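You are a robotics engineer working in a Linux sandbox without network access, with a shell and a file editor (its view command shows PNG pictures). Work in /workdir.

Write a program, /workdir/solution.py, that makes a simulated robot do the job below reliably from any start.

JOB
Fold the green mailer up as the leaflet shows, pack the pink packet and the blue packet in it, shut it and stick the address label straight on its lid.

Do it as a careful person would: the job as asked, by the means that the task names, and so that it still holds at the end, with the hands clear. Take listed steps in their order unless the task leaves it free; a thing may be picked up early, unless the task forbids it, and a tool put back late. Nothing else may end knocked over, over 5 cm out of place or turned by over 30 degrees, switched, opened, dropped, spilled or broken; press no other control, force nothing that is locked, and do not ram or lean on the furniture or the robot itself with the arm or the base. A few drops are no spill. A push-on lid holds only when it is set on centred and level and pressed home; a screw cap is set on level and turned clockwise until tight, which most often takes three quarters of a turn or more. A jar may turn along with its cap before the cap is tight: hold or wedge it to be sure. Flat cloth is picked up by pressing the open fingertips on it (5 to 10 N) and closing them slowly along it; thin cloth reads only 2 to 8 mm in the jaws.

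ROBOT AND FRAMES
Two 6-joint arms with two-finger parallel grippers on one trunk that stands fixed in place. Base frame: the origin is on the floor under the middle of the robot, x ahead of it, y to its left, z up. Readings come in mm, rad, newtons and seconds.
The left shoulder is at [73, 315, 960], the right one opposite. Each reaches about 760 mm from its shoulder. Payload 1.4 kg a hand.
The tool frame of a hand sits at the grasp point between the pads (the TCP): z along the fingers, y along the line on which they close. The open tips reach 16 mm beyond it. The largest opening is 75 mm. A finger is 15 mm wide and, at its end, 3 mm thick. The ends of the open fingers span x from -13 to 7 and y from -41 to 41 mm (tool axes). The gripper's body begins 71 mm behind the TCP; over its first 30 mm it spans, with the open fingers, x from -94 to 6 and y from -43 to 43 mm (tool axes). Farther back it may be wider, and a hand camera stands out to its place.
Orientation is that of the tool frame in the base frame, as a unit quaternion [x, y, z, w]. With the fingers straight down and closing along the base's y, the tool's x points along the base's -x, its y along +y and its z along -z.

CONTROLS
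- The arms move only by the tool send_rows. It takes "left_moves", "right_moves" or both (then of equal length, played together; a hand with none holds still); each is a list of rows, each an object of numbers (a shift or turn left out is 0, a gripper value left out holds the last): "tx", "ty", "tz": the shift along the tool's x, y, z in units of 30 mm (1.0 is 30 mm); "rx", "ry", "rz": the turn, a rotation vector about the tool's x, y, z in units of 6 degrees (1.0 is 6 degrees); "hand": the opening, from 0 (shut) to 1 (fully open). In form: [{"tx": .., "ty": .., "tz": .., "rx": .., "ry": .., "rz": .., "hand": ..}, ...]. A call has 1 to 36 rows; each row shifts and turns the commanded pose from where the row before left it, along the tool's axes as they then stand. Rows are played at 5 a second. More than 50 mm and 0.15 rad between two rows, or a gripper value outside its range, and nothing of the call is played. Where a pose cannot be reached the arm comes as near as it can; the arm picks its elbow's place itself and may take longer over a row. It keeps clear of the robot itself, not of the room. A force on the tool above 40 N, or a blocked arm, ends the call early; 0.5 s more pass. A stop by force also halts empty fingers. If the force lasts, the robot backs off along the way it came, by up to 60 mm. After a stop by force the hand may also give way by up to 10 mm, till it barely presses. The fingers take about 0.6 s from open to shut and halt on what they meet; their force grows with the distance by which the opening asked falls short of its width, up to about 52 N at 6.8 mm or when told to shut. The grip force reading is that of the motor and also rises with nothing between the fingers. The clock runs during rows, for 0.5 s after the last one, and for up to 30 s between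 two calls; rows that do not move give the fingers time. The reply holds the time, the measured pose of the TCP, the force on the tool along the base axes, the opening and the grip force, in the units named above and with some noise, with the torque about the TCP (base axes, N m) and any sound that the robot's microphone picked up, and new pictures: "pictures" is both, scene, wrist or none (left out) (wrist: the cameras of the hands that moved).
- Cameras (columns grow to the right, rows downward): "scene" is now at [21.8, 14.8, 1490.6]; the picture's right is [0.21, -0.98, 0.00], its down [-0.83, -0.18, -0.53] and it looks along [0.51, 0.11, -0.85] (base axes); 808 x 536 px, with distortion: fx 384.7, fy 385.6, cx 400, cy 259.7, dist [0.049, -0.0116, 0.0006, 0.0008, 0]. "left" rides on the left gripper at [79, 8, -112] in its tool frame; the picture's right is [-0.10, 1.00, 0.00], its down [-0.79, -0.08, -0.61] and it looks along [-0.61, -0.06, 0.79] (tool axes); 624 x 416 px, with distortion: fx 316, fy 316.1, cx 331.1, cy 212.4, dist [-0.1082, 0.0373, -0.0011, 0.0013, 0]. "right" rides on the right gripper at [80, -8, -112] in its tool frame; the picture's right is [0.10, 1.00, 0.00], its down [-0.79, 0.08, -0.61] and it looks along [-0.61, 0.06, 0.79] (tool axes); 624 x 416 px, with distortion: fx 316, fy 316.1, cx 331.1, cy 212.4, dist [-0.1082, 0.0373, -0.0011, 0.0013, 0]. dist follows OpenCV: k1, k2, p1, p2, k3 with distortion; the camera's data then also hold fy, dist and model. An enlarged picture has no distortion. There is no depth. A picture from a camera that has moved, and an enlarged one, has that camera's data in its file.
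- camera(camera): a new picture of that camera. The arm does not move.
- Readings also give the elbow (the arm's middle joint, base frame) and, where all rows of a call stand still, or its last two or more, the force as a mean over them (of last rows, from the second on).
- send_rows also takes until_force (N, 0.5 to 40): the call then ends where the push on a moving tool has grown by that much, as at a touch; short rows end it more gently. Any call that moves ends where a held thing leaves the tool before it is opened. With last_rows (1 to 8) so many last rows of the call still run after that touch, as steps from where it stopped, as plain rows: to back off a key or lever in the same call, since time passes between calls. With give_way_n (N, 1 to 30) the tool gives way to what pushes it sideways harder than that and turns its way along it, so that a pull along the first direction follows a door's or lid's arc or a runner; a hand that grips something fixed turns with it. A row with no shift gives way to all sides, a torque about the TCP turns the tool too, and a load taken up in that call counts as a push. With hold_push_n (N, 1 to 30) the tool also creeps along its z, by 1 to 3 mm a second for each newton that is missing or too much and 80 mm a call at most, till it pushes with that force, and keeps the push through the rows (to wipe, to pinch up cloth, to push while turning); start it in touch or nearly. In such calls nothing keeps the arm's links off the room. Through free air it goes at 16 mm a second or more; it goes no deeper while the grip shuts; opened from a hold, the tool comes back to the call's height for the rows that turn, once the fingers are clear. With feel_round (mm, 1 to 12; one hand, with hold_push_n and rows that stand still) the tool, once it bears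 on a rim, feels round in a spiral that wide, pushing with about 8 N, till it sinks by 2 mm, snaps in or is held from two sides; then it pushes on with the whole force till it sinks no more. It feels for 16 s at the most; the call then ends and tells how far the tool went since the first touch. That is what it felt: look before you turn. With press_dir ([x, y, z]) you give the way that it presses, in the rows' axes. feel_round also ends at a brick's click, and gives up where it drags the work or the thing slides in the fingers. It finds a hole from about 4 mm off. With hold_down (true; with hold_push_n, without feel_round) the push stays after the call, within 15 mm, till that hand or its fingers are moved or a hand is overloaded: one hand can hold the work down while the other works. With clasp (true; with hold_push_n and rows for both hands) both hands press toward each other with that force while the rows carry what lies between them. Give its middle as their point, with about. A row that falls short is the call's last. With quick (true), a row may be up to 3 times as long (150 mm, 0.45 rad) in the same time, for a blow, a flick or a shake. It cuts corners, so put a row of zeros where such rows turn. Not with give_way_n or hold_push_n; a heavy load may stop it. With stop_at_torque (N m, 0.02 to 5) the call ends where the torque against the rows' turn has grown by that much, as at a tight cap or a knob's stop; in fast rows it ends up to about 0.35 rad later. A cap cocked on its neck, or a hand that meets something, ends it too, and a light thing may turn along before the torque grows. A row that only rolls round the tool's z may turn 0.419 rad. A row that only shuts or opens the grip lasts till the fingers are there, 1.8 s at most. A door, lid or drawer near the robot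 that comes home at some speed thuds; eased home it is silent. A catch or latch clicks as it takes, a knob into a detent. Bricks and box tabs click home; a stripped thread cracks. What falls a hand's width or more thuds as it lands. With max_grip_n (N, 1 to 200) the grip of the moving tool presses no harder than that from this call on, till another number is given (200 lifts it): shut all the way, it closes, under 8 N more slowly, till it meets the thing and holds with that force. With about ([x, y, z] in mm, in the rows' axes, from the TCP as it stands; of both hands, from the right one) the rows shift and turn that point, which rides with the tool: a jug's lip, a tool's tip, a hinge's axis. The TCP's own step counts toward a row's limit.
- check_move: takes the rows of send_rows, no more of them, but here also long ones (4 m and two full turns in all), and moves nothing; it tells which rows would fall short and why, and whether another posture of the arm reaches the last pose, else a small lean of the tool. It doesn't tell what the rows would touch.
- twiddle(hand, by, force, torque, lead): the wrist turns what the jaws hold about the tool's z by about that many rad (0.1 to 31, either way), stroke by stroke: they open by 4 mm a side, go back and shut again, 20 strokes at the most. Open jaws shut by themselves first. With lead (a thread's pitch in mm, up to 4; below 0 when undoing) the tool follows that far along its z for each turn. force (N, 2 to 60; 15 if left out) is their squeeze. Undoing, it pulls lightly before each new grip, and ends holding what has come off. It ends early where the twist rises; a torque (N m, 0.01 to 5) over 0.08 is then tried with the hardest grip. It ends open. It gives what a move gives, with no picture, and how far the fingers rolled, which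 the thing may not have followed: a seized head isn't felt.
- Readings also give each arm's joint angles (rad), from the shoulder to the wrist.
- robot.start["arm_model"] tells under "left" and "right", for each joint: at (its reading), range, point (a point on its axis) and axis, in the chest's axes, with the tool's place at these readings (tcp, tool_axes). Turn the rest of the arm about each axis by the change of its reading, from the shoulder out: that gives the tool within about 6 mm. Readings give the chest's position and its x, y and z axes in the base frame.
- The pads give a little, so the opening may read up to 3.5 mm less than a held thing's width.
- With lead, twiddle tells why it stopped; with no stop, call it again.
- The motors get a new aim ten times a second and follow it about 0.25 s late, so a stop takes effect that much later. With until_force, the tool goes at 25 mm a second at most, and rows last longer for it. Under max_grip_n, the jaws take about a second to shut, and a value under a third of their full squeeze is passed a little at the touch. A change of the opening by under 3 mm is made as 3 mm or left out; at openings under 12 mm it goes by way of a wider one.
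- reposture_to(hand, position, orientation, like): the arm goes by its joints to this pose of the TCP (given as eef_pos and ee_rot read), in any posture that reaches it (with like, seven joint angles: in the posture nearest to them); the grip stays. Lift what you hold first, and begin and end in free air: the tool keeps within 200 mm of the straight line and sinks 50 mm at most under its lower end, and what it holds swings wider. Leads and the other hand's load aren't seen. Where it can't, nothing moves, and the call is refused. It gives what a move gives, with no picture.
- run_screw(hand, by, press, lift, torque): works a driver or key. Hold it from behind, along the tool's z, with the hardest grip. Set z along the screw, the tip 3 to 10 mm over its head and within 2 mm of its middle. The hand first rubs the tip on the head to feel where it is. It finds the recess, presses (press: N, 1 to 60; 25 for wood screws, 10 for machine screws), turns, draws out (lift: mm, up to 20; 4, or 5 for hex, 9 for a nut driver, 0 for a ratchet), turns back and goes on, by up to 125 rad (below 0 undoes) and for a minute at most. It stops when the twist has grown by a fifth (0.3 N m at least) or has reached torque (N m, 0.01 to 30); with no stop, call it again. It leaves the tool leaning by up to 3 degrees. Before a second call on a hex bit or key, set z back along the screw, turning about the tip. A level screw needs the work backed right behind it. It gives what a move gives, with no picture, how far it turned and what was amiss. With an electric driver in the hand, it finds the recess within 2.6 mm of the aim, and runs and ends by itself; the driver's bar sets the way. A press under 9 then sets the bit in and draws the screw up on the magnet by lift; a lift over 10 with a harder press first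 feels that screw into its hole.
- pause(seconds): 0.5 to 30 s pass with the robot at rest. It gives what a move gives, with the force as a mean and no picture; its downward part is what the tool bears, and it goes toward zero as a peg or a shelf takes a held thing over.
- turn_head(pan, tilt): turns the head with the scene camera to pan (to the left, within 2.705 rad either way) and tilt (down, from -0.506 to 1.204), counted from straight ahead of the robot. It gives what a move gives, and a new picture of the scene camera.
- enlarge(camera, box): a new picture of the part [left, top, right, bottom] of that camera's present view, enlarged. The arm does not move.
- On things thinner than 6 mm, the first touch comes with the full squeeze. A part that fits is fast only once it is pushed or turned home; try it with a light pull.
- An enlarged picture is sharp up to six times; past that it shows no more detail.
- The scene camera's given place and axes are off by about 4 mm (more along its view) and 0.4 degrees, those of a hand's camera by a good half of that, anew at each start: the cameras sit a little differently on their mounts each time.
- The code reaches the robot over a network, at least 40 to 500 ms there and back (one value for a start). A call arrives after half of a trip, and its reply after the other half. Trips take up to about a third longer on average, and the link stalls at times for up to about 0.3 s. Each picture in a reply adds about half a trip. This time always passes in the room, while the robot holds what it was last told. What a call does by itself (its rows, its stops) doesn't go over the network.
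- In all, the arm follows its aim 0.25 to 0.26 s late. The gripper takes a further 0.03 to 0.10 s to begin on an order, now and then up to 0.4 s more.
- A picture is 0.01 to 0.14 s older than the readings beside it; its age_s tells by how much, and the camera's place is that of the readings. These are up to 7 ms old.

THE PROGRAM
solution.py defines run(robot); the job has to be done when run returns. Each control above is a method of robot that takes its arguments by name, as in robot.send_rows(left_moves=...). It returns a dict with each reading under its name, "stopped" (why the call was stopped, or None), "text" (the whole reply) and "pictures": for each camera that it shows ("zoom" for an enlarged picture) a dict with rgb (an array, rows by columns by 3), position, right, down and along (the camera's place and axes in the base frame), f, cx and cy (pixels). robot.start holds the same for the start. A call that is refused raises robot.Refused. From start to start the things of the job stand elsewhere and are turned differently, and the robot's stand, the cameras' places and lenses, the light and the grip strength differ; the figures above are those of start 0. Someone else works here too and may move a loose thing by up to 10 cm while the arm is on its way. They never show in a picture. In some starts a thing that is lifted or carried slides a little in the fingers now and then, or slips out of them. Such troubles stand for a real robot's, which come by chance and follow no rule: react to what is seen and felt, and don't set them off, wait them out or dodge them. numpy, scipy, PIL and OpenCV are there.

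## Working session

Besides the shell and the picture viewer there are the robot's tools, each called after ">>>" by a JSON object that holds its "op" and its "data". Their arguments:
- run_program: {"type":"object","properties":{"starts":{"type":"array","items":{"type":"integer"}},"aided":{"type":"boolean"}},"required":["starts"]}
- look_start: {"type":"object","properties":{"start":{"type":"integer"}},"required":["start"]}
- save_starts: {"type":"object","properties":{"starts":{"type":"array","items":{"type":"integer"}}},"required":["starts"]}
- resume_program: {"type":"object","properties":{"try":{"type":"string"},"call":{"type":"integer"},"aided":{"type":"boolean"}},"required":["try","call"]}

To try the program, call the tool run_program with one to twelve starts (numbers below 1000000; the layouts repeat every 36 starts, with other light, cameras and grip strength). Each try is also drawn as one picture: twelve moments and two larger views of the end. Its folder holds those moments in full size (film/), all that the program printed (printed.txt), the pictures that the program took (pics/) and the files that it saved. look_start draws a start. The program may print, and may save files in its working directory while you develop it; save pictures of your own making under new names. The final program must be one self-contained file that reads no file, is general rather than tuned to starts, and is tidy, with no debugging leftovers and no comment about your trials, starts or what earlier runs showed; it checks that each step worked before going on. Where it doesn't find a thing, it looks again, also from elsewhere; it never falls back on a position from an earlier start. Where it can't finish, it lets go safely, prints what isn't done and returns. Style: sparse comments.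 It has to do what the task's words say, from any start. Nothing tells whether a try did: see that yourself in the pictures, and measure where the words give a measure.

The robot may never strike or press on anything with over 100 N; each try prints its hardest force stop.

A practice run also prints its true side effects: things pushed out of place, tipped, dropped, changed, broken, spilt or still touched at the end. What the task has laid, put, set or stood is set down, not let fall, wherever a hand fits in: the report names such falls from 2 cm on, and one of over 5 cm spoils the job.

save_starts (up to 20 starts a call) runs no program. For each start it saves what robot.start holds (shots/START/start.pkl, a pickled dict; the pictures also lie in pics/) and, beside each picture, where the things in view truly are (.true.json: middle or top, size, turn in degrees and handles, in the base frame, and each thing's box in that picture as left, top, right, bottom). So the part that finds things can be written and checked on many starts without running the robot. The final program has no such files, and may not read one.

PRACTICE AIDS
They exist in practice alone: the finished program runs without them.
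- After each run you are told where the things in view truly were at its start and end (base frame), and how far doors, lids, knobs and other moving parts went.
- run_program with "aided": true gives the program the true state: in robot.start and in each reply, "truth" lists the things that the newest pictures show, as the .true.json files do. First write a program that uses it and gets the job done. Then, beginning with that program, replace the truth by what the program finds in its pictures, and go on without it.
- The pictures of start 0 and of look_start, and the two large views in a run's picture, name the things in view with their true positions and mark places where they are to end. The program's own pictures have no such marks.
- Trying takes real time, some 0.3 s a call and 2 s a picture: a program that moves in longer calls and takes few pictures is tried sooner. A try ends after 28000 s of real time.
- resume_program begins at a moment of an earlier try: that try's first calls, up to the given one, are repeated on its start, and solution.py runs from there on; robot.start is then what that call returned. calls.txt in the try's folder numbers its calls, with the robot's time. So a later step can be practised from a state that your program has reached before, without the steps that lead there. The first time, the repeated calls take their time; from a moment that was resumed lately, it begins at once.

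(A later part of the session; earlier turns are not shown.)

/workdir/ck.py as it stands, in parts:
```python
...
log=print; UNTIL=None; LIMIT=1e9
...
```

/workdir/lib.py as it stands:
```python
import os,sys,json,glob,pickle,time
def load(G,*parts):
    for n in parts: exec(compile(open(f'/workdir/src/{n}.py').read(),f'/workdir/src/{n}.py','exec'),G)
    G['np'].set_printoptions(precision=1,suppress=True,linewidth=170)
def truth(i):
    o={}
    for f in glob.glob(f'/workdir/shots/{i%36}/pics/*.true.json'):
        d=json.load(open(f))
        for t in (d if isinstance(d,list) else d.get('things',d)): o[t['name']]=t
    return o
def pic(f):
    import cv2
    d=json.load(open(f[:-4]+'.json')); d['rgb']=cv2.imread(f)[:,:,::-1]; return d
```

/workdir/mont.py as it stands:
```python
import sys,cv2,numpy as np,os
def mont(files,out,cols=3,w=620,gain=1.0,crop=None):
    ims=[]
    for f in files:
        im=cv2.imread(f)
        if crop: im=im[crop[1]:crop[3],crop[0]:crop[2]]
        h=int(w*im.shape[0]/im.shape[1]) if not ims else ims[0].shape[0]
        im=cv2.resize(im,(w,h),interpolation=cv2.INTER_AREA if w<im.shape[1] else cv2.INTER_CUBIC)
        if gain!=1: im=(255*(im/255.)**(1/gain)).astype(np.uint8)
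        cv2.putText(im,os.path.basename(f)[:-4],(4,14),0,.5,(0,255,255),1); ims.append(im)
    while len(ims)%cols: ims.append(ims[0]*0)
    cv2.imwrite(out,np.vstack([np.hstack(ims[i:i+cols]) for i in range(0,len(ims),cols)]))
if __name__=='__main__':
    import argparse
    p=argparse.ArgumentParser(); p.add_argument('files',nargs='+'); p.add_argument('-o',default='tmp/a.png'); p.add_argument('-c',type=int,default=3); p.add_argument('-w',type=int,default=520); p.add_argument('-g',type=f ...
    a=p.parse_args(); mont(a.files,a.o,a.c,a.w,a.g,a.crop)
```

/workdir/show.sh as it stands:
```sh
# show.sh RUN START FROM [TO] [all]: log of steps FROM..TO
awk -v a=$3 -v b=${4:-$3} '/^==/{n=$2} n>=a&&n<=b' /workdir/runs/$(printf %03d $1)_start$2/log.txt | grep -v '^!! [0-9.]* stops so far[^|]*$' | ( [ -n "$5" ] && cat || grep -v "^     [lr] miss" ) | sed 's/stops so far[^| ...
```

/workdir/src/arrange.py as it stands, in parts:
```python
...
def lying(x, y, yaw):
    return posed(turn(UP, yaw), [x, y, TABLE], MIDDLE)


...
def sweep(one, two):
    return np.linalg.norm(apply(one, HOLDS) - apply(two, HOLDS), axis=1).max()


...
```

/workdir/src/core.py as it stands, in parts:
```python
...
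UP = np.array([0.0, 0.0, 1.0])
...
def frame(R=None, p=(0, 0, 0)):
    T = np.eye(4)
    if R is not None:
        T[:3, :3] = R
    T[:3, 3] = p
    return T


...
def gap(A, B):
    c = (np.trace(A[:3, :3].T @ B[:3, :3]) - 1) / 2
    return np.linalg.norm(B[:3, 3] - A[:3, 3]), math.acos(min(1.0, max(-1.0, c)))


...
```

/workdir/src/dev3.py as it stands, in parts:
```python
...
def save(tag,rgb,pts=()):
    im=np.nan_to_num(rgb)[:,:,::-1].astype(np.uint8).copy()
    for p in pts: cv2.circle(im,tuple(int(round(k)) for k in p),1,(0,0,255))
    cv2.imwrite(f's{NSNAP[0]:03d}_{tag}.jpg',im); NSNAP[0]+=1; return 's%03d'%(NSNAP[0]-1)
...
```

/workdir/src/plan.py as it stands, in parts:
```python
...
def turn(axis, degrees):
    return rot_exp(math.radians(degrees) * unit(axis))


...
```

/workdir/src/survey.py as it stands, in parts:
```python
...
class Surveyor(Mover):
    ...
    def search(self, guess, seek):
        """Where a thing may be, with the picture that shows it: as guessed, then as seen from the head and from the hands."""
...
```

View /workdir/runs/092_start56/film.png

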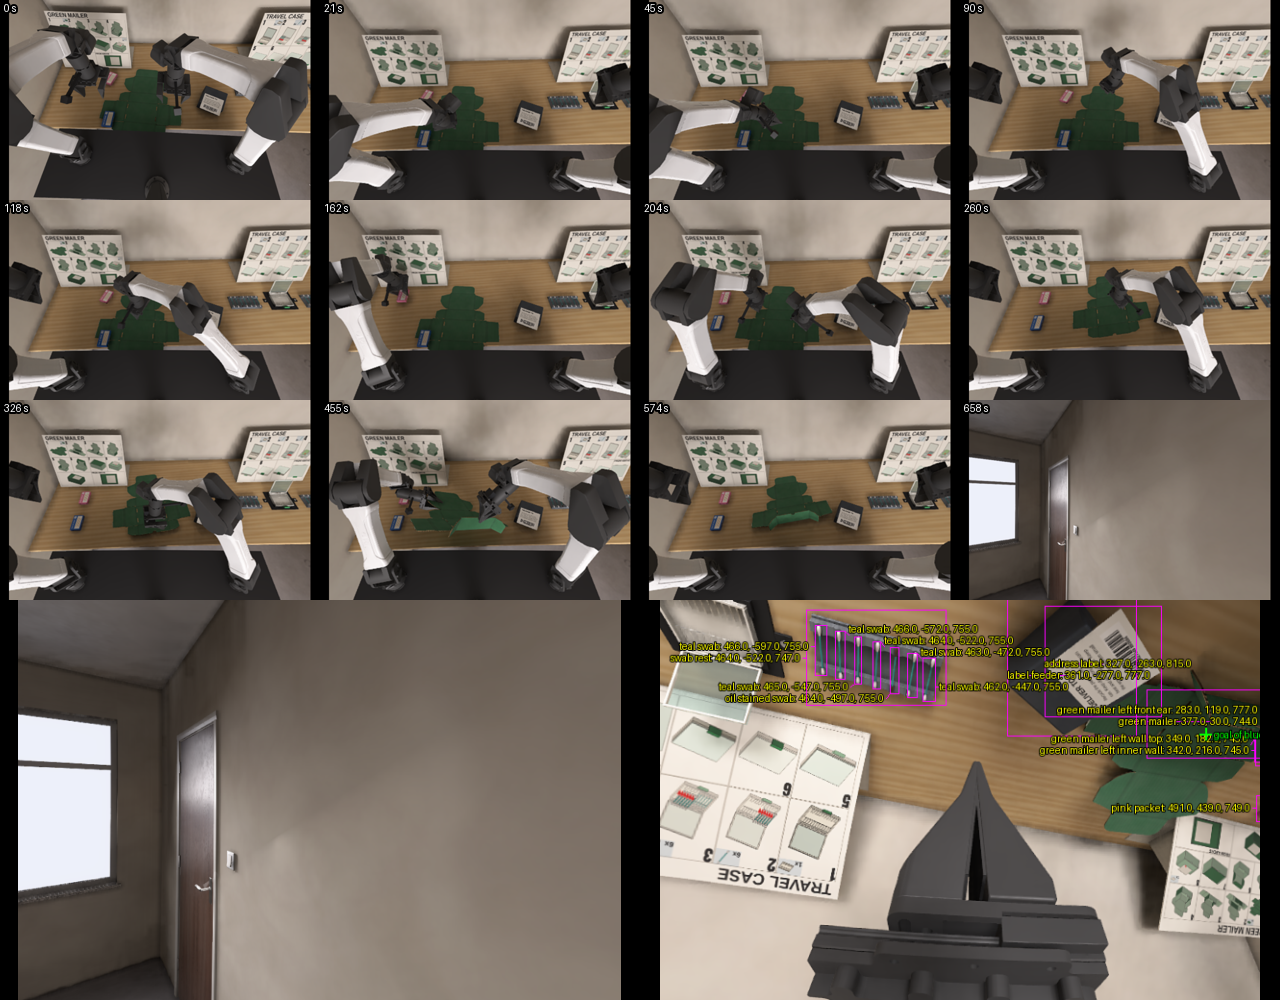

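```bash
cd /workdir && python3 -c "
from PIL import Image
im=Image.open('runs/092_start56/film/09_455s.png'); print(im.size)
im.crop((150,170,520,380)).resize((1480,840),Image.LANCZOS).save('tmp/a.png')"; grep -h " down \| bent " runs/09[012]_*/log.txt | grep -o "open.*" | tr '\n' ' '
```

```text
(640, 400)
open [2.1, 2.1] open [2.4, 2.1] open [2.2, 2.2] open [2.2, 2.2] open [2.2, 2.2] open [2.4, 2.2] open [2.1, 2.1] open [2.4, 2.2] open [2.2, 2.2] open [2.4, 2.2] open [2.2, 2.1] open [2.5, 2.2] open [2.2, 2.1] open [2.4, 2.2] open [2.2, 2.2] open [2.2, 2.2] open [2.3, 2.3] open [2.5, 2.3] open [2.3, 2.1] open [2.5, 2.3] open [2.2, 2.1] open [2.3, 2.2] open [2.3, 2.0] open [2.3, 2.3] open [2.2, 2.1] open [2.5, 2.2] open [2.2, 2.1] open [2.7, 2.2] open [2.4, 2.0] open [2.4, 2.4] open [2.2, 2.2] open [2.6, 2.2] open [2.2, 2.1] open [2.6, 2.2] open [2.3, 2.1] open [2.3, 2.3] open [2.2, 2.2] open [2.5, 2.2] open [2.2, 2.1] open [2.5, 2.2] open [2.1, 2.1] open [2.3, 2.1] open [2.2, 2.0] open [2.7, 2.2] open [2.2, 2.1] open [2.7, 2.2] open [2.3, 2.0] open [2.3, 2.3] open [2.1, 2.1] open [2.5, 2.1] open [2.4, 2.1] open [2.8, 2.4] open [2.3, 2.1] open [2.6, 2.3] open [2.2, 2.2] open [2.5, 2.2] open [2.3, 2.3] open [2.3, 2.3] open [2.2, 1.9] open [2.4, 2.2] open [2.4, 2.0] open [2.4, 2.4] open [2.0, 2.0] open [2.3, 2.0] 
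```

View /workdir/tmp/a.png

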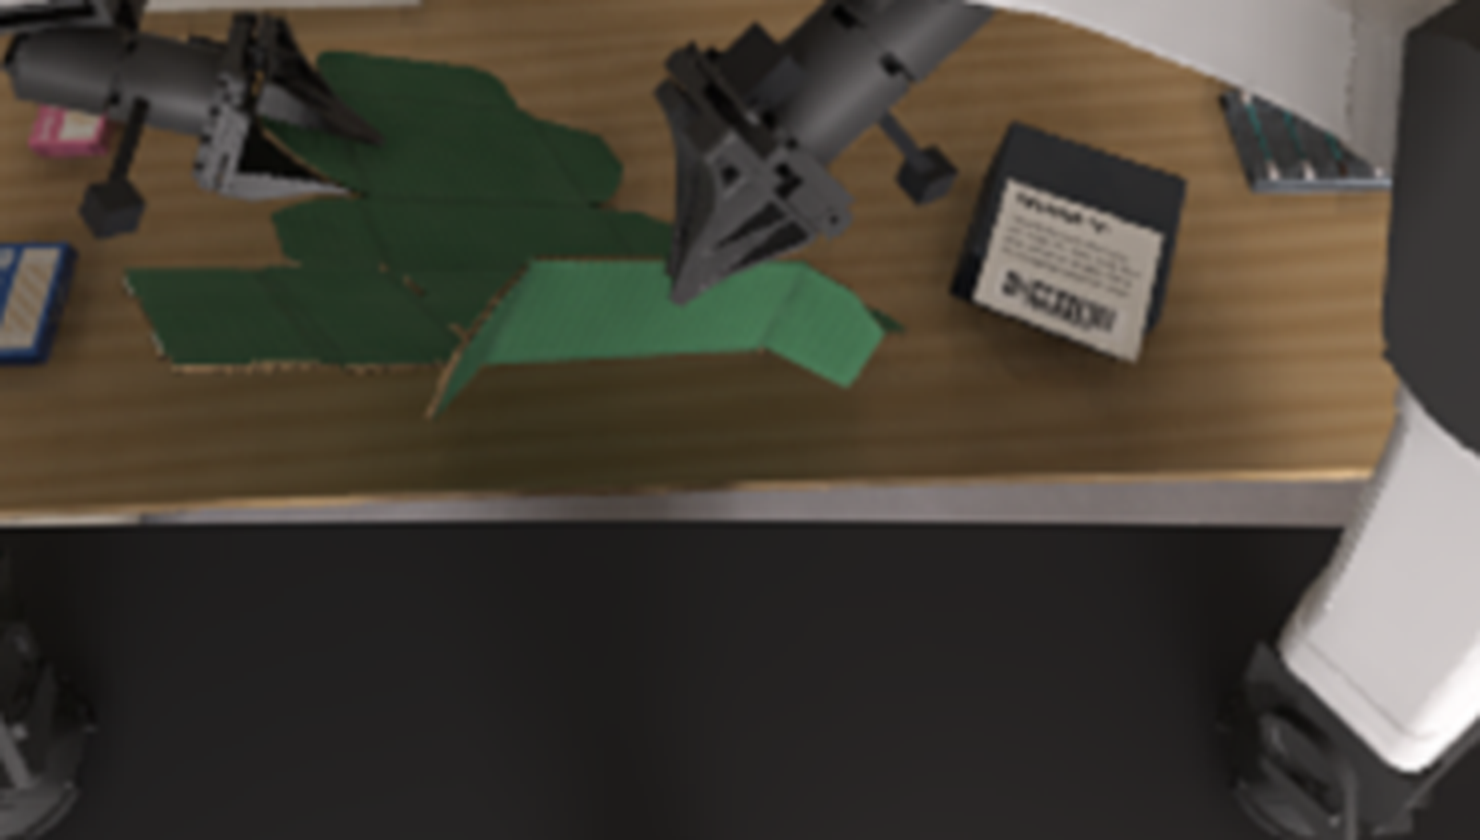

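```bash
cd /workdir && cat > solution.py <<'E'
def run(robot):
    print(robot.start["left_opening"], robot.start["right_opening"], robot.start["left_grip_force"], robot.start["left_wrist_force"], robot.start["text"][-400:])
    robot.camera(camera="left")
    robot.enlarge(camera="scene", box=[200, 200, 520, 420])
    for i in range(3):
        r = robot.send_rows(left_moves=[{"hand": 0}] * 2)
        print(r["left_opening"], r["right_opening"], r["left_grip_force"], r["left_wrist_force"])
    raise SystemError
E
```

```text
(no output)
```

>>> {"op": "resume_program", "data": {"try": "092_start56", "call": 231}}

```text
start 56: the program crashed; ended at 457 s after 5 calls; force stops 0; side effects: order box front is still touched; order box left dust is still touched; picture: runs/093_start56/film.png
truly, at the start (base frame, mm): green mailer middle [292.0, 103.0, 742.0], turned -93.0 degrees; pink packet middle [502.0, 311.0, 749.0], turned -19.0 degrees; green mailer inside top [296.0, 103.0, 743.0], turned -93.0 degrees; blue packet middle [245.0, 272.0, 752.0], turned -2.0 degrees; address label middle [327.0, -263.0, 815.0], turned -113.0 degrees; green mailer right wall top middle [284.0, -51.0, 741.0], turned to 0.0 degrees (shut 90.0, open 0.0); green mailer left inner wall middle [302.0, 292.0, 741.0], turned to 0.0 degrees (shut 90.0, open 0.0); green mailer right outer wall middle [286.0, -16.0, 741.0], turned to -0.0 degrees (shut 90.0, open 0.0); green mailer left wall top middle [300.0, 258.0, 741.0], turned to 0.0 degrees (shut 90.0, open 0.0); green mailer right inner wall middle [282.0, -86.0, 741.0], turned to 0.0 degrees (shut 90.0, open 0.0); green mailer left outer wall middle [299.0, 223.0, 741.0], turned to -0.0 degrees (shut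 90.0, open 0.0); green mailer right front ear middle [197.0, -3.0, 741.0], turned to -0.0 degrees (shut 90.0, open 0.0); green mailer left front ear middle [209.0, 219.0, 741.0], turned to -0.0 degrees (shut 90.0, open 0.0); green mailer right back ear middle [375.0, -12.0, 742.0], turned to -0.0 degrees (shut 90.0, open 0.0); green mailer left back ear middle [387.0, 210.0, 742.0], turned to 0.0 degrees (shut 90.0, open 0.0); green mailer front wall middle [202.0, 108.0, 741.0], turned to -0.0 degrees (shut 90.0, open 0.0)
truly, at the end (base frame, mm): green mailer middle [266.0, 46.0, 895.0], turned -73.0 degrees; pink packet middle [491.0, 439.0, 749.0], turned 2.0 degrees; green mailer inside top [269.0, 48.0, 894.0], turned -73.0 degrees; blue packet middle [331.0, 435.0, 749.0], turned 2.0 degrees; address label middle [327.0, -263.0, 815.0], turned -113.0 degrees; green mailer front wall middle [243.0, 0.0, 952.0], turned to 69.0 degrees (shut 90.0, open 0.0); green mailer left lid wing middle [382.0, 213.0, 887.0], turned to 8.3 degrees (shut 90.0, open 0.0); green mailer lid middle [404.0, 134.0, 829.0], turned to -0.8 degrees (shut 90.0, open 0.0); green mailer right front ear middle [253.0, -91.0, 898.0], turned to -40.8 degrees (shut 90.0, open 0.0); green mailer left back ear middle [301.0, 182.0, 917.0], turned to 0.1 degrees (shut 90.0, open 0.0); green mailer tuck flap middle [476.0, 173.0, 804.0], turned to 0.0 degrees (shut 90.0, open 0.0); green mailer back wall middle [329.0, 94.0, 855.0], turned to 20.4 degrees (shut 90.0, open 0.0); green mailer left front ear middle [203.0, 77.0, 1014.0], turned to -40.8 degrees (shut 90.0, open 0.0); green mailer left outer wall middle [237.0, 142.0, 962.0], turned to 0.9 degrees (shut 90.0, open 0.0); green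 mailer right lid wing middle [429.0, 54.0, 773.0], turned to 0.0 degrees (shut 90.0, open 0.0); green mailer left wall top middle [229.0, 170.0, 982.0], turned to 0.0 degrees (shut 90.0, open 0.0)
truly, parts that move: green mailer right wall top turns from 90 (shut) to 0 (open) degrees: 0 at the start, -0.2 to 0.1 on the way, 0.1 at the end; green mailer left inner wall turns from 90 (shut) to 0 (open) degrees: 0 at the start, 0 to 0.1 on the way, 0.1 at the end; green mailer right outer wall turns from 90 (shut) to 0 (open) degrees: -0 at the start, -0 to 1 on the way, 1 at the end; green mailer left wall top turns from 90 (shut) to 0 (open) degrees: 0 at the start, 0 to 0 on the way, 0 at the end; green mailer right inner wall turns from 90 (shut) to 0 (open) degrees: 0 at the start, 0 to 0.2 on the way, 0.2 at the end; green mailer left outer wall turns from 90 (shut) to 0 (open) degrees: -0 at the start, -0 to 3.4 on the way, 0.9 at the end; green mailer right front ear turns from 90 (shut) to 0 (open) degrees: -0 at the start, -71.8 to -0 on the way, -40.8 at the end; green mailer left front ear turns from 90 (shut) to 0 (open) degrees: -0 at the start, -71.8 to -0 on the way, -40.8 at the end
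33.5 2.5 56.2 [-0.5, -0.2, 0.3] e: [-2.08, -0.31, -0.64]
right_ft_torque: [0.01, 0.01, -0.04]
right_opening: 2.5
right_grip_force: 56.2
right_joint angles: [0.562, 0.321, 0.0, 1.756, 1.185, 0.428, -1.408]
right_elbow: [147.1, -245.0, 1211.1]
left joints allow a turn about the tool's z of: [2.443, -1.92]
chest position: [-0.1, 0.1, 959.7]
chest axes: [[1.0, 0.0, 0.0], [0.0, 1.0, 0.0], [0.0, 0.0, 1.0]]
head pan, tilt: [0.0, 1.002]
33.5 2.5 56.1 [0.0, 0.1, -0.9]
33.5 2.5 55.8 [-0.7, -0.7, -0.6]
33.5 2.5 56.0 [-0.2, 0.9, -0.3]
Traceback (most recent call last):
  File "solution.py", line 8, in run
    raise SystemError
SystemError
```

```bash
cd /workdir && ls runs/093_start56/pics/ | tail -6; python3 mont.py $(ls runs/093_start56/pics/*.png | tail -2) -c 2 -w 900
```

```text
271_left.json
271_left.png
272_zoom.json
272_zoom.png
```

View /workdir/tmp/a.png

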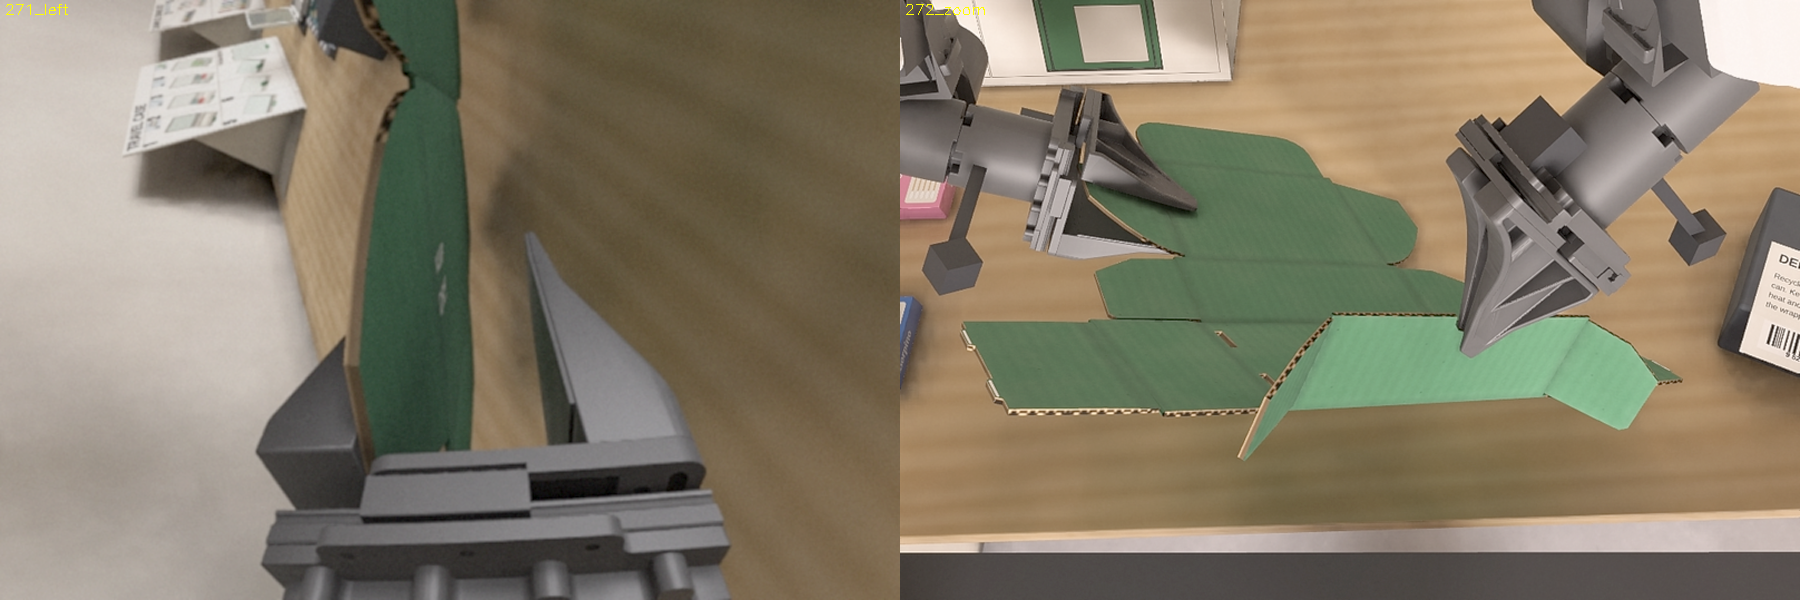

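```bash
cd /workdir; W=200 sh show.sh 92 69 2 6 all | grep -v "^     [lr] miss" ; W=200 sh show.sh 92 69 5 5 all | grep "^     [lr] miss" | tail -8; echo; W=200 sh show.sh 92 54 1 2 | grep -v "find\|glance"
```

```text
== 2 lift the front wall | call 111 t 262.4 real 285 cpu 11
  plan lift the front wall [1, 46, 5] {}
  glance s042 219 4 [382, 62, 740] -90 true [377, 66, 741] -90 
* s043 nudged [377, 66, 741] -90  open [0.0, 72.4]
* s044 shut [379, 66, 741] -89  open [0.0, 71.2]
* s045 tipped [378, 66, 741] -89 front=7 open [0.0, 47.6]
!! 291.6 right hand out of reach, approached as far as the arm can: row 1 (row 1: the arm can't take that pose from this posture; short by 0.0 mm and 0.07 rad)
  look s046 336 0 [395, 54, 740] -87 true [390, 58, 742] -87 
== 3 lift the front wall | call 128 t 298.9 real 329 cpu 12
  plan lift the front wall [1, 46, 7] {}
  glance s047 258 1 [395, 66, 740] -88 true [388, 69, 743] -88 tilt 2 front=2(-5)
!! 306.4 stopped in row 5 (right hand): the force on the tool passed its limit at 41 N (the readings are from after the stop)
FAILED a hand was stopped
* s048 failed [389, 68, 742] -87 front=4 open [0.0, 72.0]
  look s049 341 0 [393, 63, 740] -88 true [388, 68, 742] -88 
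== 4 lift the front wall | call 136 t 314.8 real 346 cpu 12
  plan lift the front wall [1, 46, 8] {}
  glance s050 220 3 [393, 63, 740] -88 true [388, 68, 742] -88 front=6
* s051 nudged [389, 68, 742] -87 front=6 open [0.0, 72.0]
* s052 shut [389, 68, 742] -87 front=6 open [0.0, 71.2]
* s053 tipped [391, 68, 741] -87 front=37 open [0.0, 63.6]
!! 340.7 right hand out of reach, approached as far as the arm can: row 1 (row 1: the arm can't take that pose from this posture; short by 0.0 mm and 0.087 rad)
  look s054 330 1 [413, 51, 740] -84 true [408, 56, 742] -84 
== 5 raise the front wall | call 151 t 347.8 real 390 cpu 13
  plan raise the front wall [35, 13, 28, -25, 37, 7, 54] {}
  glance s055 256 4 [413, 51, 740] -84 true [408, 56, 741] -84 front=13
!! 365.6 stopped in row 4 (right hand): the force on the tool passed its limit at 43 N (the readings are from after the stop)
FAILED a hand was stopped
* s056 failed [409, 56, 741] -84 front=7 open [0.0, 32.0]
  look s057 329 2 [413, 52, 740] -84 true [409, 56, 741] -84 
== 6 raise the front wall | call 167 t 381.8 real 431 cpu 15
  plan raise the front wall [42, 10, 37, -26, 40, 14, 105] {}
  glance s058 272 11 [413, 52, 740] -84 true [409, 56, 741] -84 front=8
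* s059 front [409, 56, 741] -84 Lfe=-61 Rfe=-61 front=156 open [0.0, 32.0]
  look s060 418 1 [414, 51, 740] -84 true [409, 56, 741] -84 Lfe=-39

== 1 lay the blank out | call 59 t 120.9 real 140 cpu 7
  course [(174, [[348, 108, -33], [334, 103, -67], [424, 27, -94]])]
  plan carry the blue packet [-1, 180, 0, 15, 0] {}
  hover s030 blue [399, 392, 749] -117 1.29 true [403, 393, 749] 63
* s031 set [437, 10, 742] 1  open [49.4, 0.0]
  set [ 1.  2. -1.]
  plan slide the blank [9, 8, 0, 0, 0, -35, -5, -4] {}
  look s034 298 1 [354, 34, 740] -21 true [359, 35, 742] -21 
  course [(163, [[324, 119, -64], [424, 27, -94]])]
  plan slide the blank [4, 0, 0, 0, 0, -36, -15, 0] {}
  look s036 270 0 [291, 74, 740] -56 true [296, 75, 742] -56 
  course [(154, [[420, 36, -99]])]
  plan slide the blank [5, 1, 3, -7, -2, 0, 0, 0] {}
  look s038 328 1 [353, 48, 740] -88 true [357, 49, 742] -88 
  course [(35, [[425, 28, -95]])]
  plan slide the blank [6, 1, 0, 0, 0, 1, 2, -1] {}
  look s040 327 0 [359, 41, 740] -90 true [364, 43, 742] -90 
  course [(37, [[424, 29, -95]])]
  plan slide the blank [6, 1, 0, 0, 0, -11, 1, -3] {}
  look s042 327 0 [361, 40, 740] -91 true [365, 42, 742] -91 
  plan slide the blank [6, 1, 21, -5, -1, -13, -1, -1] {}
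  look s044 341 0 [328, 52, 740] -88 true [333, 54, 742] -88 
  course [(37, [[423, 25, -93]])]
  plan slide the blank [6, 1, 1, -1, 0, -10, 2, -3] {}
  look s046 328 0 [356, 35, 740] -90 true [361, 36, 742] -90 
  course [(34, [[425, 28, -95]])]
  plan slide the blank [6, 1, 0, 0, 0, 1, 0, 0] {}
  look s048 327 0 [357, 35, 740] -90 true [361, 36, 742] -90 
  plan slide the blank [6, 1, 18, -4, -3, 0, 0, 0] {}
  look s050 341 0 [331, 55, 740] -88 true [336, 56, 742] -89 
  course [(35, [[426, 25, -94]])]
  plan slide the blank [6, 1, 0, 0, 0, -3, 1, -1] {}
  look s052 329 1 [356, 38, 740] -91 true [361, 40, 742] -91 
  course [(34, [[424, 27, -94]])]
  plan slide the blank [6, 1, 0, 0, 0, -2, 1, 0] {}
  look s054 328 0 [358, 37, 740] -91 true [363, 38, 742] -91 
  plan slide the blank [6, 1, 21, -5, -1, -13, 0, -1] {}
  look s056 341 0 [327, 49, 740] -89 true [332, 50, 742] -90 
  course [(35, [[425, 25, -94]])]
  plan slide the blank [6, 1, 0, 0, 0, -4, 2, -2] {}
  look s058 330 7 [354, 37, 740] -90 true [358, 38, 742] -90 
  course [(34, [[425, 27, -95]])]
  plan slide the blank [6, 1, 0, 0, 0, 1, 0, 0] {}
  look s060 328 0 [357, 36, 740] -91 true [361, 37, 742] -91 
  plan slide the blank [6, 1, 16, -5, -1, -1, 0, 0] {}
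  look s062 341 0 [328, 57, 740] -89 true [333, 59, 742] -89 
  course [(37, [[423, 24, -93]])]
  plan slide the blank [6, 1, 0, -1, 0, -10, 2, -3] {}
  look s064 327 0 [357, 35, 740] -91 true [362, 36, 742] -91 
FAILED the blank does not slide into place
* s065 failed [362, 36, 742] -91  open [0.0, 0.0]
  look s066 327 0 [357, 35, 740] -91 true [362, 36, 742] -91 
== 2 lay the blank out | call 190 t 550.6 real 609 cpu 27
  course [(34, [[425, 28, -95]])]
  plan slide the blank [6, 1, 0, 0, 0, 1, 0, 0] {}
  look s068 327 0 [357, 34, 740] -91 true [362, 36, 742] -91 
  plan slide the blank [6, 1, 13, -5, -1, 0, 0, 0] {}
  look s070 341 0 [329, 55, 740] -88 true [334, 56, 742] -88 
  course [(35, [[426, 25, -94]])]
  plan slide the blank [6, 1, 1, 0, 0, -2, 1, -1] {}
  look s072 328 0 [357, 38, 740] -91 true [362, 39, 742] -91 
  course [(34, [[425, 28, -95]])]
  plan slide the blank [6, 1, 0, 0, 0, 1, 0, 0] {}
  look s074 328 0 [358, 37, 740] -91 true [363, 39, 742] -91 
  plan slide the blank [6, 1, 12, -5, -1, 0, 0, 0] {}
  look s076 341 0 [329, 58, 740] -89 true [334, 60, 742] -89 
  course [(37, [[423, 24, -93]])]
  plan slide the blank [6, 1, 0, 0, 0, -10, 2, -3] {}
  look s078 328 0 [357, 35, 740] -91 true [362, 37, 742] -91 
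  course [(34, [[425, 28, -95]])]
  plan slide the blank [6, 1, 0, 0, 0, 0, 0, 0] {}
  look s080 327 0 [358, 35, 740] -91 true [363, 36, 742] -91 
  plan slide the blank [6, 1, 12, -5, -1, 0, 0, 0] {}
  look s082 341 0 [330, 56, 740] -89 true [334, 58, 742] -89 
  course [(37, [[423, 25, -93]])]
  plan slide the blank [6, 1, 0, 0, 0, -10, 2, -3] {}
  look s084 326 1 [360, 34, 740] -91 true [364, 35, 742] -91 
  course [(35, [[425, 28, -95]])]
  adjusted max 3.8 rms [0.2 1.  0.4 1.  0.7 0.9 0.8 0.7 0.8 0.8 1.2 0.8 0.7 0.6 1.  0.8 0.8 0.8 0.8 0.7]
  look s087 327 0 [360, 34, 740] -91 true [364, 35, 741] -91 
```

```bash
cd /workdir && D=runs/092_start54; python3 mont.py $D/s038* $D/s039* $D/s040* $D/s044* $D/s085* $D/s087* -c 3 -w 600; grep -n "find\|hover" $D/log.txt | head -12 | cut -c1-150; grep "^== 3" -A6 $D/log.txt | cut -c1-150
```

```text
1:== 0 find the things | call 1 t 0.0 real 2 cpu 1
3:  find s001 pink [275, 449, 749] 30 1.55 true [276, 454, 749] 28
4:  find s002 blue [403, 387, 749] -114 1.35 true [403, 393, 749] 63
5:  find s003 label [453, -192, 815] -96 1.19 true [455, -195, 815] -95
28:  find s025 pink [270, 454, 749] 29 1.58 true [276, 454, 749] 28
29:  find s026 blue [399, 393, 749] -117 1.40 true [403, 393, 749] 63
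30:  find s027 label [453, -197, 815] -95 1.22 true [455, -195, 815] -95
34:  find s029 blue [399, 392, 749] -117 1.37 true [403, 393, 749] 63
36:  hover s030 blue [399, 392, 749] -117 1.29 true [403, 393, 749] 63
39:  find s032 blue [410, 482, 747] 6 1.55 true [414, 481, 749] 6
424:  find s161 pink [270, 454, 749] 29 1.58 true [276, 454, 749] 28
425:  find s162 pink [270, 454, 749] 29 1.58 true [276, 454, 749] 28
== 3 lift the front wall | call 270 t 804.1 real 898 cpu 38
  plan lift the front wall [1, 48, -7] {}
  glance s088 201 21 [360, 34, 740] -91 true [364, 35, 741] -91 
* s089 nudged [365, 35, 742] -91  open [0.0, 72.2]
* s090 shut [365, 35, 741] -91  open [0.0, 71.1]
* s091 tipped [366, 35, 742] -91 front=8 open [0.0, 54.3]
  look s092 326 0 [362, 33, 740] -91 true [367, 35, 742] -91 
```

View /workdir/tmp/a.png

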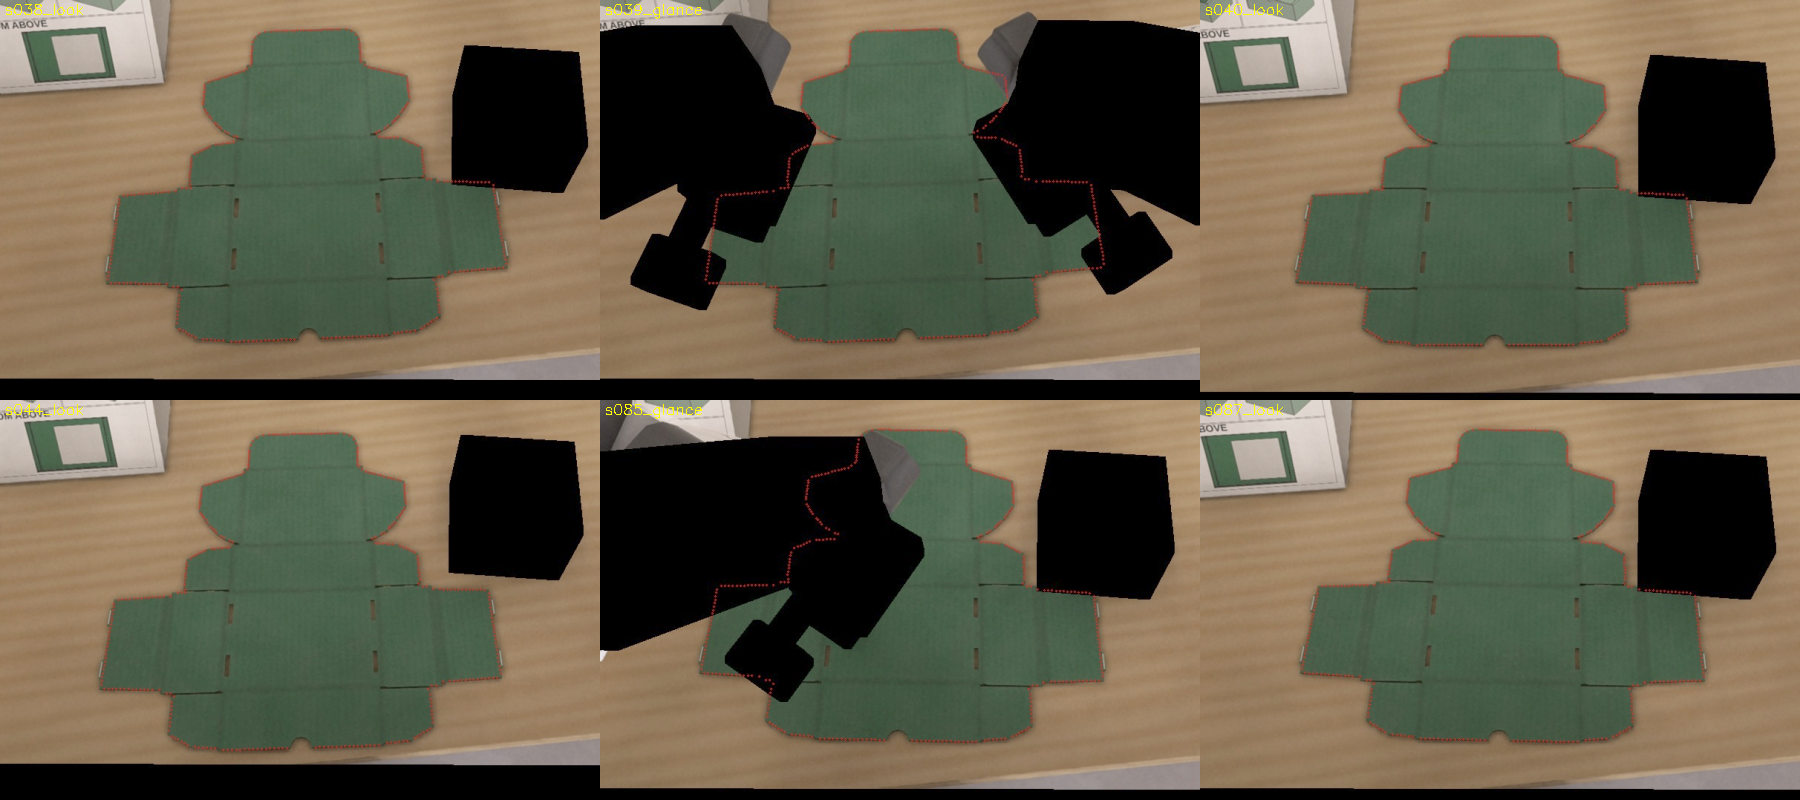

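```bash
cd /workdir && cat > tmp/d2.py <<'E'
exec(open('/workdir/ck.py').read())
R=[]
for run in map(int,sys.argv[1:]):
  for d in sorted(glob.glob(f'/workdir/runs/{run:03d}_start*')):
    S=int(d.split('start')[1]); goal=None
    for l in open(d+'/log.txt'):
        if l.startswith('  course'): goal=lying(*eval(l[8:])[0][1][0]); n=0
        if 'plan slide' in l: n+=1
        if l.startswith('==') or 'FAILED' in l: goal=None
        if l.startswith('  look'):
            g=re.search(r'(\[.*?\]) (-?\d+)',l); new=frame(turn(UP,int(g[2])),eval(g[1]))
            if goal is not None and n==1: R.append((round(sweep(place,goal)),round(sweep(place,new)),round(sweep(new,goal)),round(gap(new,goal)[0]),S)); goal=None
            place=new
print(*[r for r in sorted(R) if r[0]<110 and r[4]!=54])
E
python3 tmp/d2.py 90 91 92
```

```text
(13, 14, 1, 1, 41) (14, 12, 2, 2, 49) (18, 25, 7, 7, 41) (20, 11, 9, 6, 75) (20, 24, 4, 4, 41) (21, 11, 10, 5, 39) (22, 16, 6, 2, 41) (22, 22, 0, 0, 24) (24, 20, 5, 2, 46) (28, 8, 20, 4, 69) (28, 37, 10, 7, 41) (29, 21, 9, 6, 44) (31, 25, 6, 1, 50) (31, 30, 1, 1, 32) (31, 31, 6, 3, 119) (33, 24, 9, 4, 66) (33, 38, 9, 6, 50) (34, 17, 17, 6, 83) (34, 30, 4, 1, 29) (35, 31, 5, 2, 30) (37, 33, 4, 4, 56) (38, 23, 16, 3, 63) (38, 25, 14, 6, 34) (39, 33, 6, 2, 35) (46, 25, 22, 10, 44) (47, 38, 12, 2, 48) (48, 36, 12, 4, 62) (48, 41, 8, 5, 40) (54, 36, 18, 7, 26) (57, 47, 9, 5, 45) (67, 39, 31, 10, 33) (73, 53, 21, 12, 41) (73, 56, 18, 8, 32) (74, 60, 15, 3, 27) (74, 65, 9, 5, 41) (77, 59, 18, 8, 41) (81, 74, 19, 11, 46) (82, 68, 16, 6, 28) (82, 69, 19, 6, 31) (83, 58, 28, 12, 69) (84, 58, 28, 18, 32) (84, 74, 16, 4, 67) (86, 64, 22, 5, 63) (87, 71, 25, 3, 27) (89, 69, 21, 8, 46) (89, 91, 9, 4, 63) (89, 92, 11, 6, 63) (90, 97, 14, 5, 63) (92, 76, 17, 17, 50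) (93, 73, 20, 15, 75) (93, 79, 14, 14, 49) (93, 82, 24, 20, 49) (93, 89, 4, 4, 42) (96, 76, 21, 13, 39) (98, 20, 90, 50, 41) (98, 69, 31, 7, 69) (98, 83, 21, 3, 67) (100, 77, 23, 9, 45) (101, 68, 34, 19, 41) (101, 85, 19, 4, 31) (104, 70, 34, 17, 34) (105, 123, 18, 9, 30) (106, 75, 31, 15, 24) (107, 13, 100, 16, 63)
```

```bash
cd /workdir && D=runs/092_start69; python3 mont.py $D/s043* $D/s046* $D/s047* $D/s048* $D/s055* $D/s056* -c 3 -w 600; sed -n 128,136p $D/calls.txt; sed -n 151,163p $D/calls.txt; grep adjusted $D/log.txt
```

```text
128 299.1 s enlarge
129 304.4 s send_rows
130 304.7 s enlarge
131 306.4 s send_rows
132 306.6 s enlarge
133 307.6 s reposture_to
134 310.0 s send_rows
135 314.8 s send_rows
136 315.0 s enlarge
151 348.0 s enlarge
152 353.8 s send_rows
153 355.5 s send_rows
154 356.4 s send_rows
155 357.4 s send_rows
156 358.9 s send_rows
157 359.1 s enlarge
158 364.1 s send_rows
159 365.6 s send_rows
160 365.8 s enlarge
161 366.8 s reposture_to
162 369.1 s send_rows
163 370.1 s reposture_to
  adjusted max 1.6 rms [0.2 1.1 0.9 0.5 1.7 0.9 0.8 0.5 0.8 0.4 0.8 0.6 0.6 0.7 0.7 1.7 0.9 0.6]
  adjusted max 1.6 rms [0.2 1.  1.  0.3 1.9 1.1 0.6 0.5 0.8 0.4 0.9 0.6 0.8 0.7 0.6 1.5 1.  0.7 0.8 0.9]
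```

View /workdir/tmp/a.png

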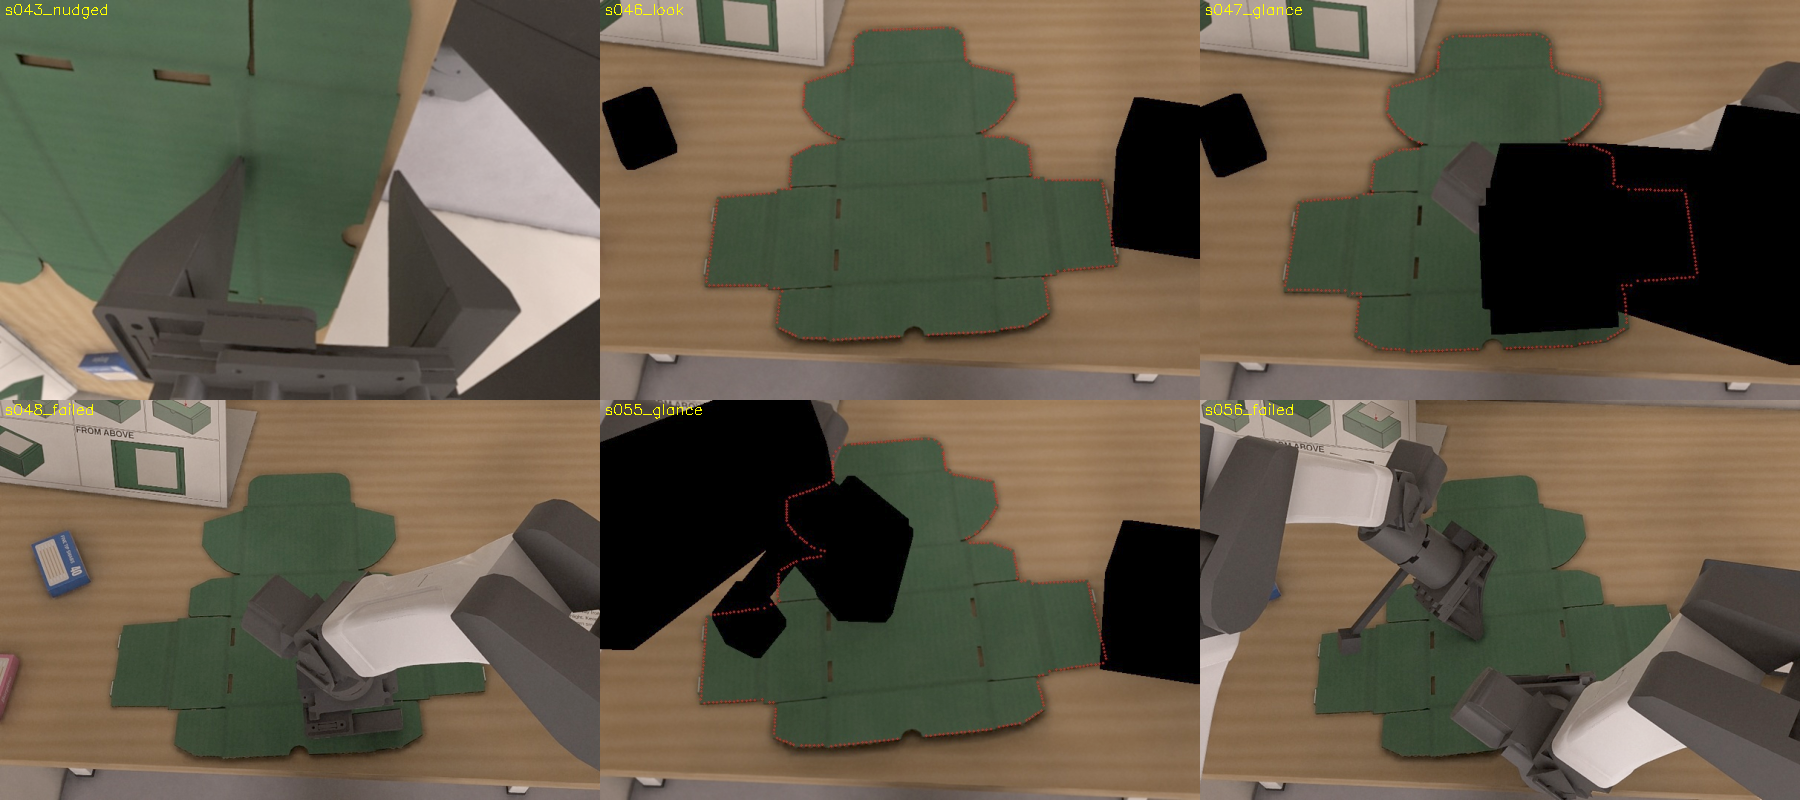

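```bash
cd /workdir && grep -h "out of reach" runs/09[012]_*/log.txt runs/08[3-9]_*/log.txt | cut -c1-330; grep -c "out of reach" runs/09[012]_*/log.txt | grep -v ":0"; grep -h "front=" runs/09[12]_*/log.txt | grep tipped | grep -o "front=.*" | tr '\n' ';'
```

```text
!! 484.2 right hand out of reach, approached as far as the arm can: row 7 (row 7: joint 4 at its end (1 is at the shoulder); short by 4.0 mm and 0.0 rad)
!! 526.6 right hand out of reach, approached as far as the arm can: row 7 (row 7: joint 4 at its end (1 is at the shoulder); short by 5.0 mm and 0.0 rad)
!! 607.5 right hand out of reach, approached as far as the arm can: row 7 (row 7: joint 4 at its end (1 is at the shoulder); short by 4.0 mm and 0.0 rad)
!! 291.6 right hand out of reach, approached as far as the arm can: row 1 (row 1: the arm can't take that pose from this posture; short by 0.0 mm and 0.07 rad)
!! 340.7 right hand out of reach, approached as far as the arm can: row 1 (row 1: the arm can't take that pose from this posture; short by 0.0 mm and 0.087 rad)
!! 1594.3 right hand out of reach, approached as far as the arm can: row 19 (row 19: joint 4 at its end (1 is at the shoulder); short by 5.0 mm and 0.035 rad)
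!! 37.8 right hand out of reach, approached as far as the arm can: row 4 (row 4: joint 4 at its end (1 is at the shoulder); short by 19.0 mm and 0.0 rad)
right out of reach (array([387.3, 204.3, 756.8]), array([367.2, 209.4, 726.3]), array([-0.5, -0.1, 18.7])) (array([ 563.9, -249.9,  913.8]), array([ 563.4, -250. ,  917.4]), array([-1.8, -0.1, -0.3]))
runs/091_start39/log.txt:3
runs/092_start69/log.txt:2
front=8 open [0.0, 47.6];front=44 open [0.0, 66.7];front=12 open [0.0, 54.0];front=11 open [0.0, 52.7];front=32 open [0.0, 62.6];front=40 open [0.0, 59.0];front=7 open [0.0, 58.1];front=11 open [0.0, 66.0];front=35 open [0.0, 67.8];front=11 open [0.0, 47.2];front=11 open [0.0, 51.5];front=7 open [0.0, 57.6];front=39 open [0.0, 58.3];front=11 open [0.0, 54.8];front=11 open [0.0, 53.6];front=12 open [0.0, 50.2];front=11 open [0.0, 52.0];front=33 open [0.0, 58.9];front=44 open [0.0, 62.2];front=35 open [0.0, 67.5];front=34 open [0.0, 63.8];front=12 open [0.0, 51.1];front=11 open [0.0, 47.9];front=33 open [63.6, 0.0];front=44 open [62.2, 0.0];front=8 open [0.0, 54.3];front=40 open [0.0, 58.9];front=7 open [0.0, 46.5];front=39 open [0.0, 60.0];front=9 open [0.0, 57.4];front=39 open [0.0, 58.8];front=7 open [0.0, 47.6];front=37 open [0.0, 63.6];front=12 open [0.0, 46.2];
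```

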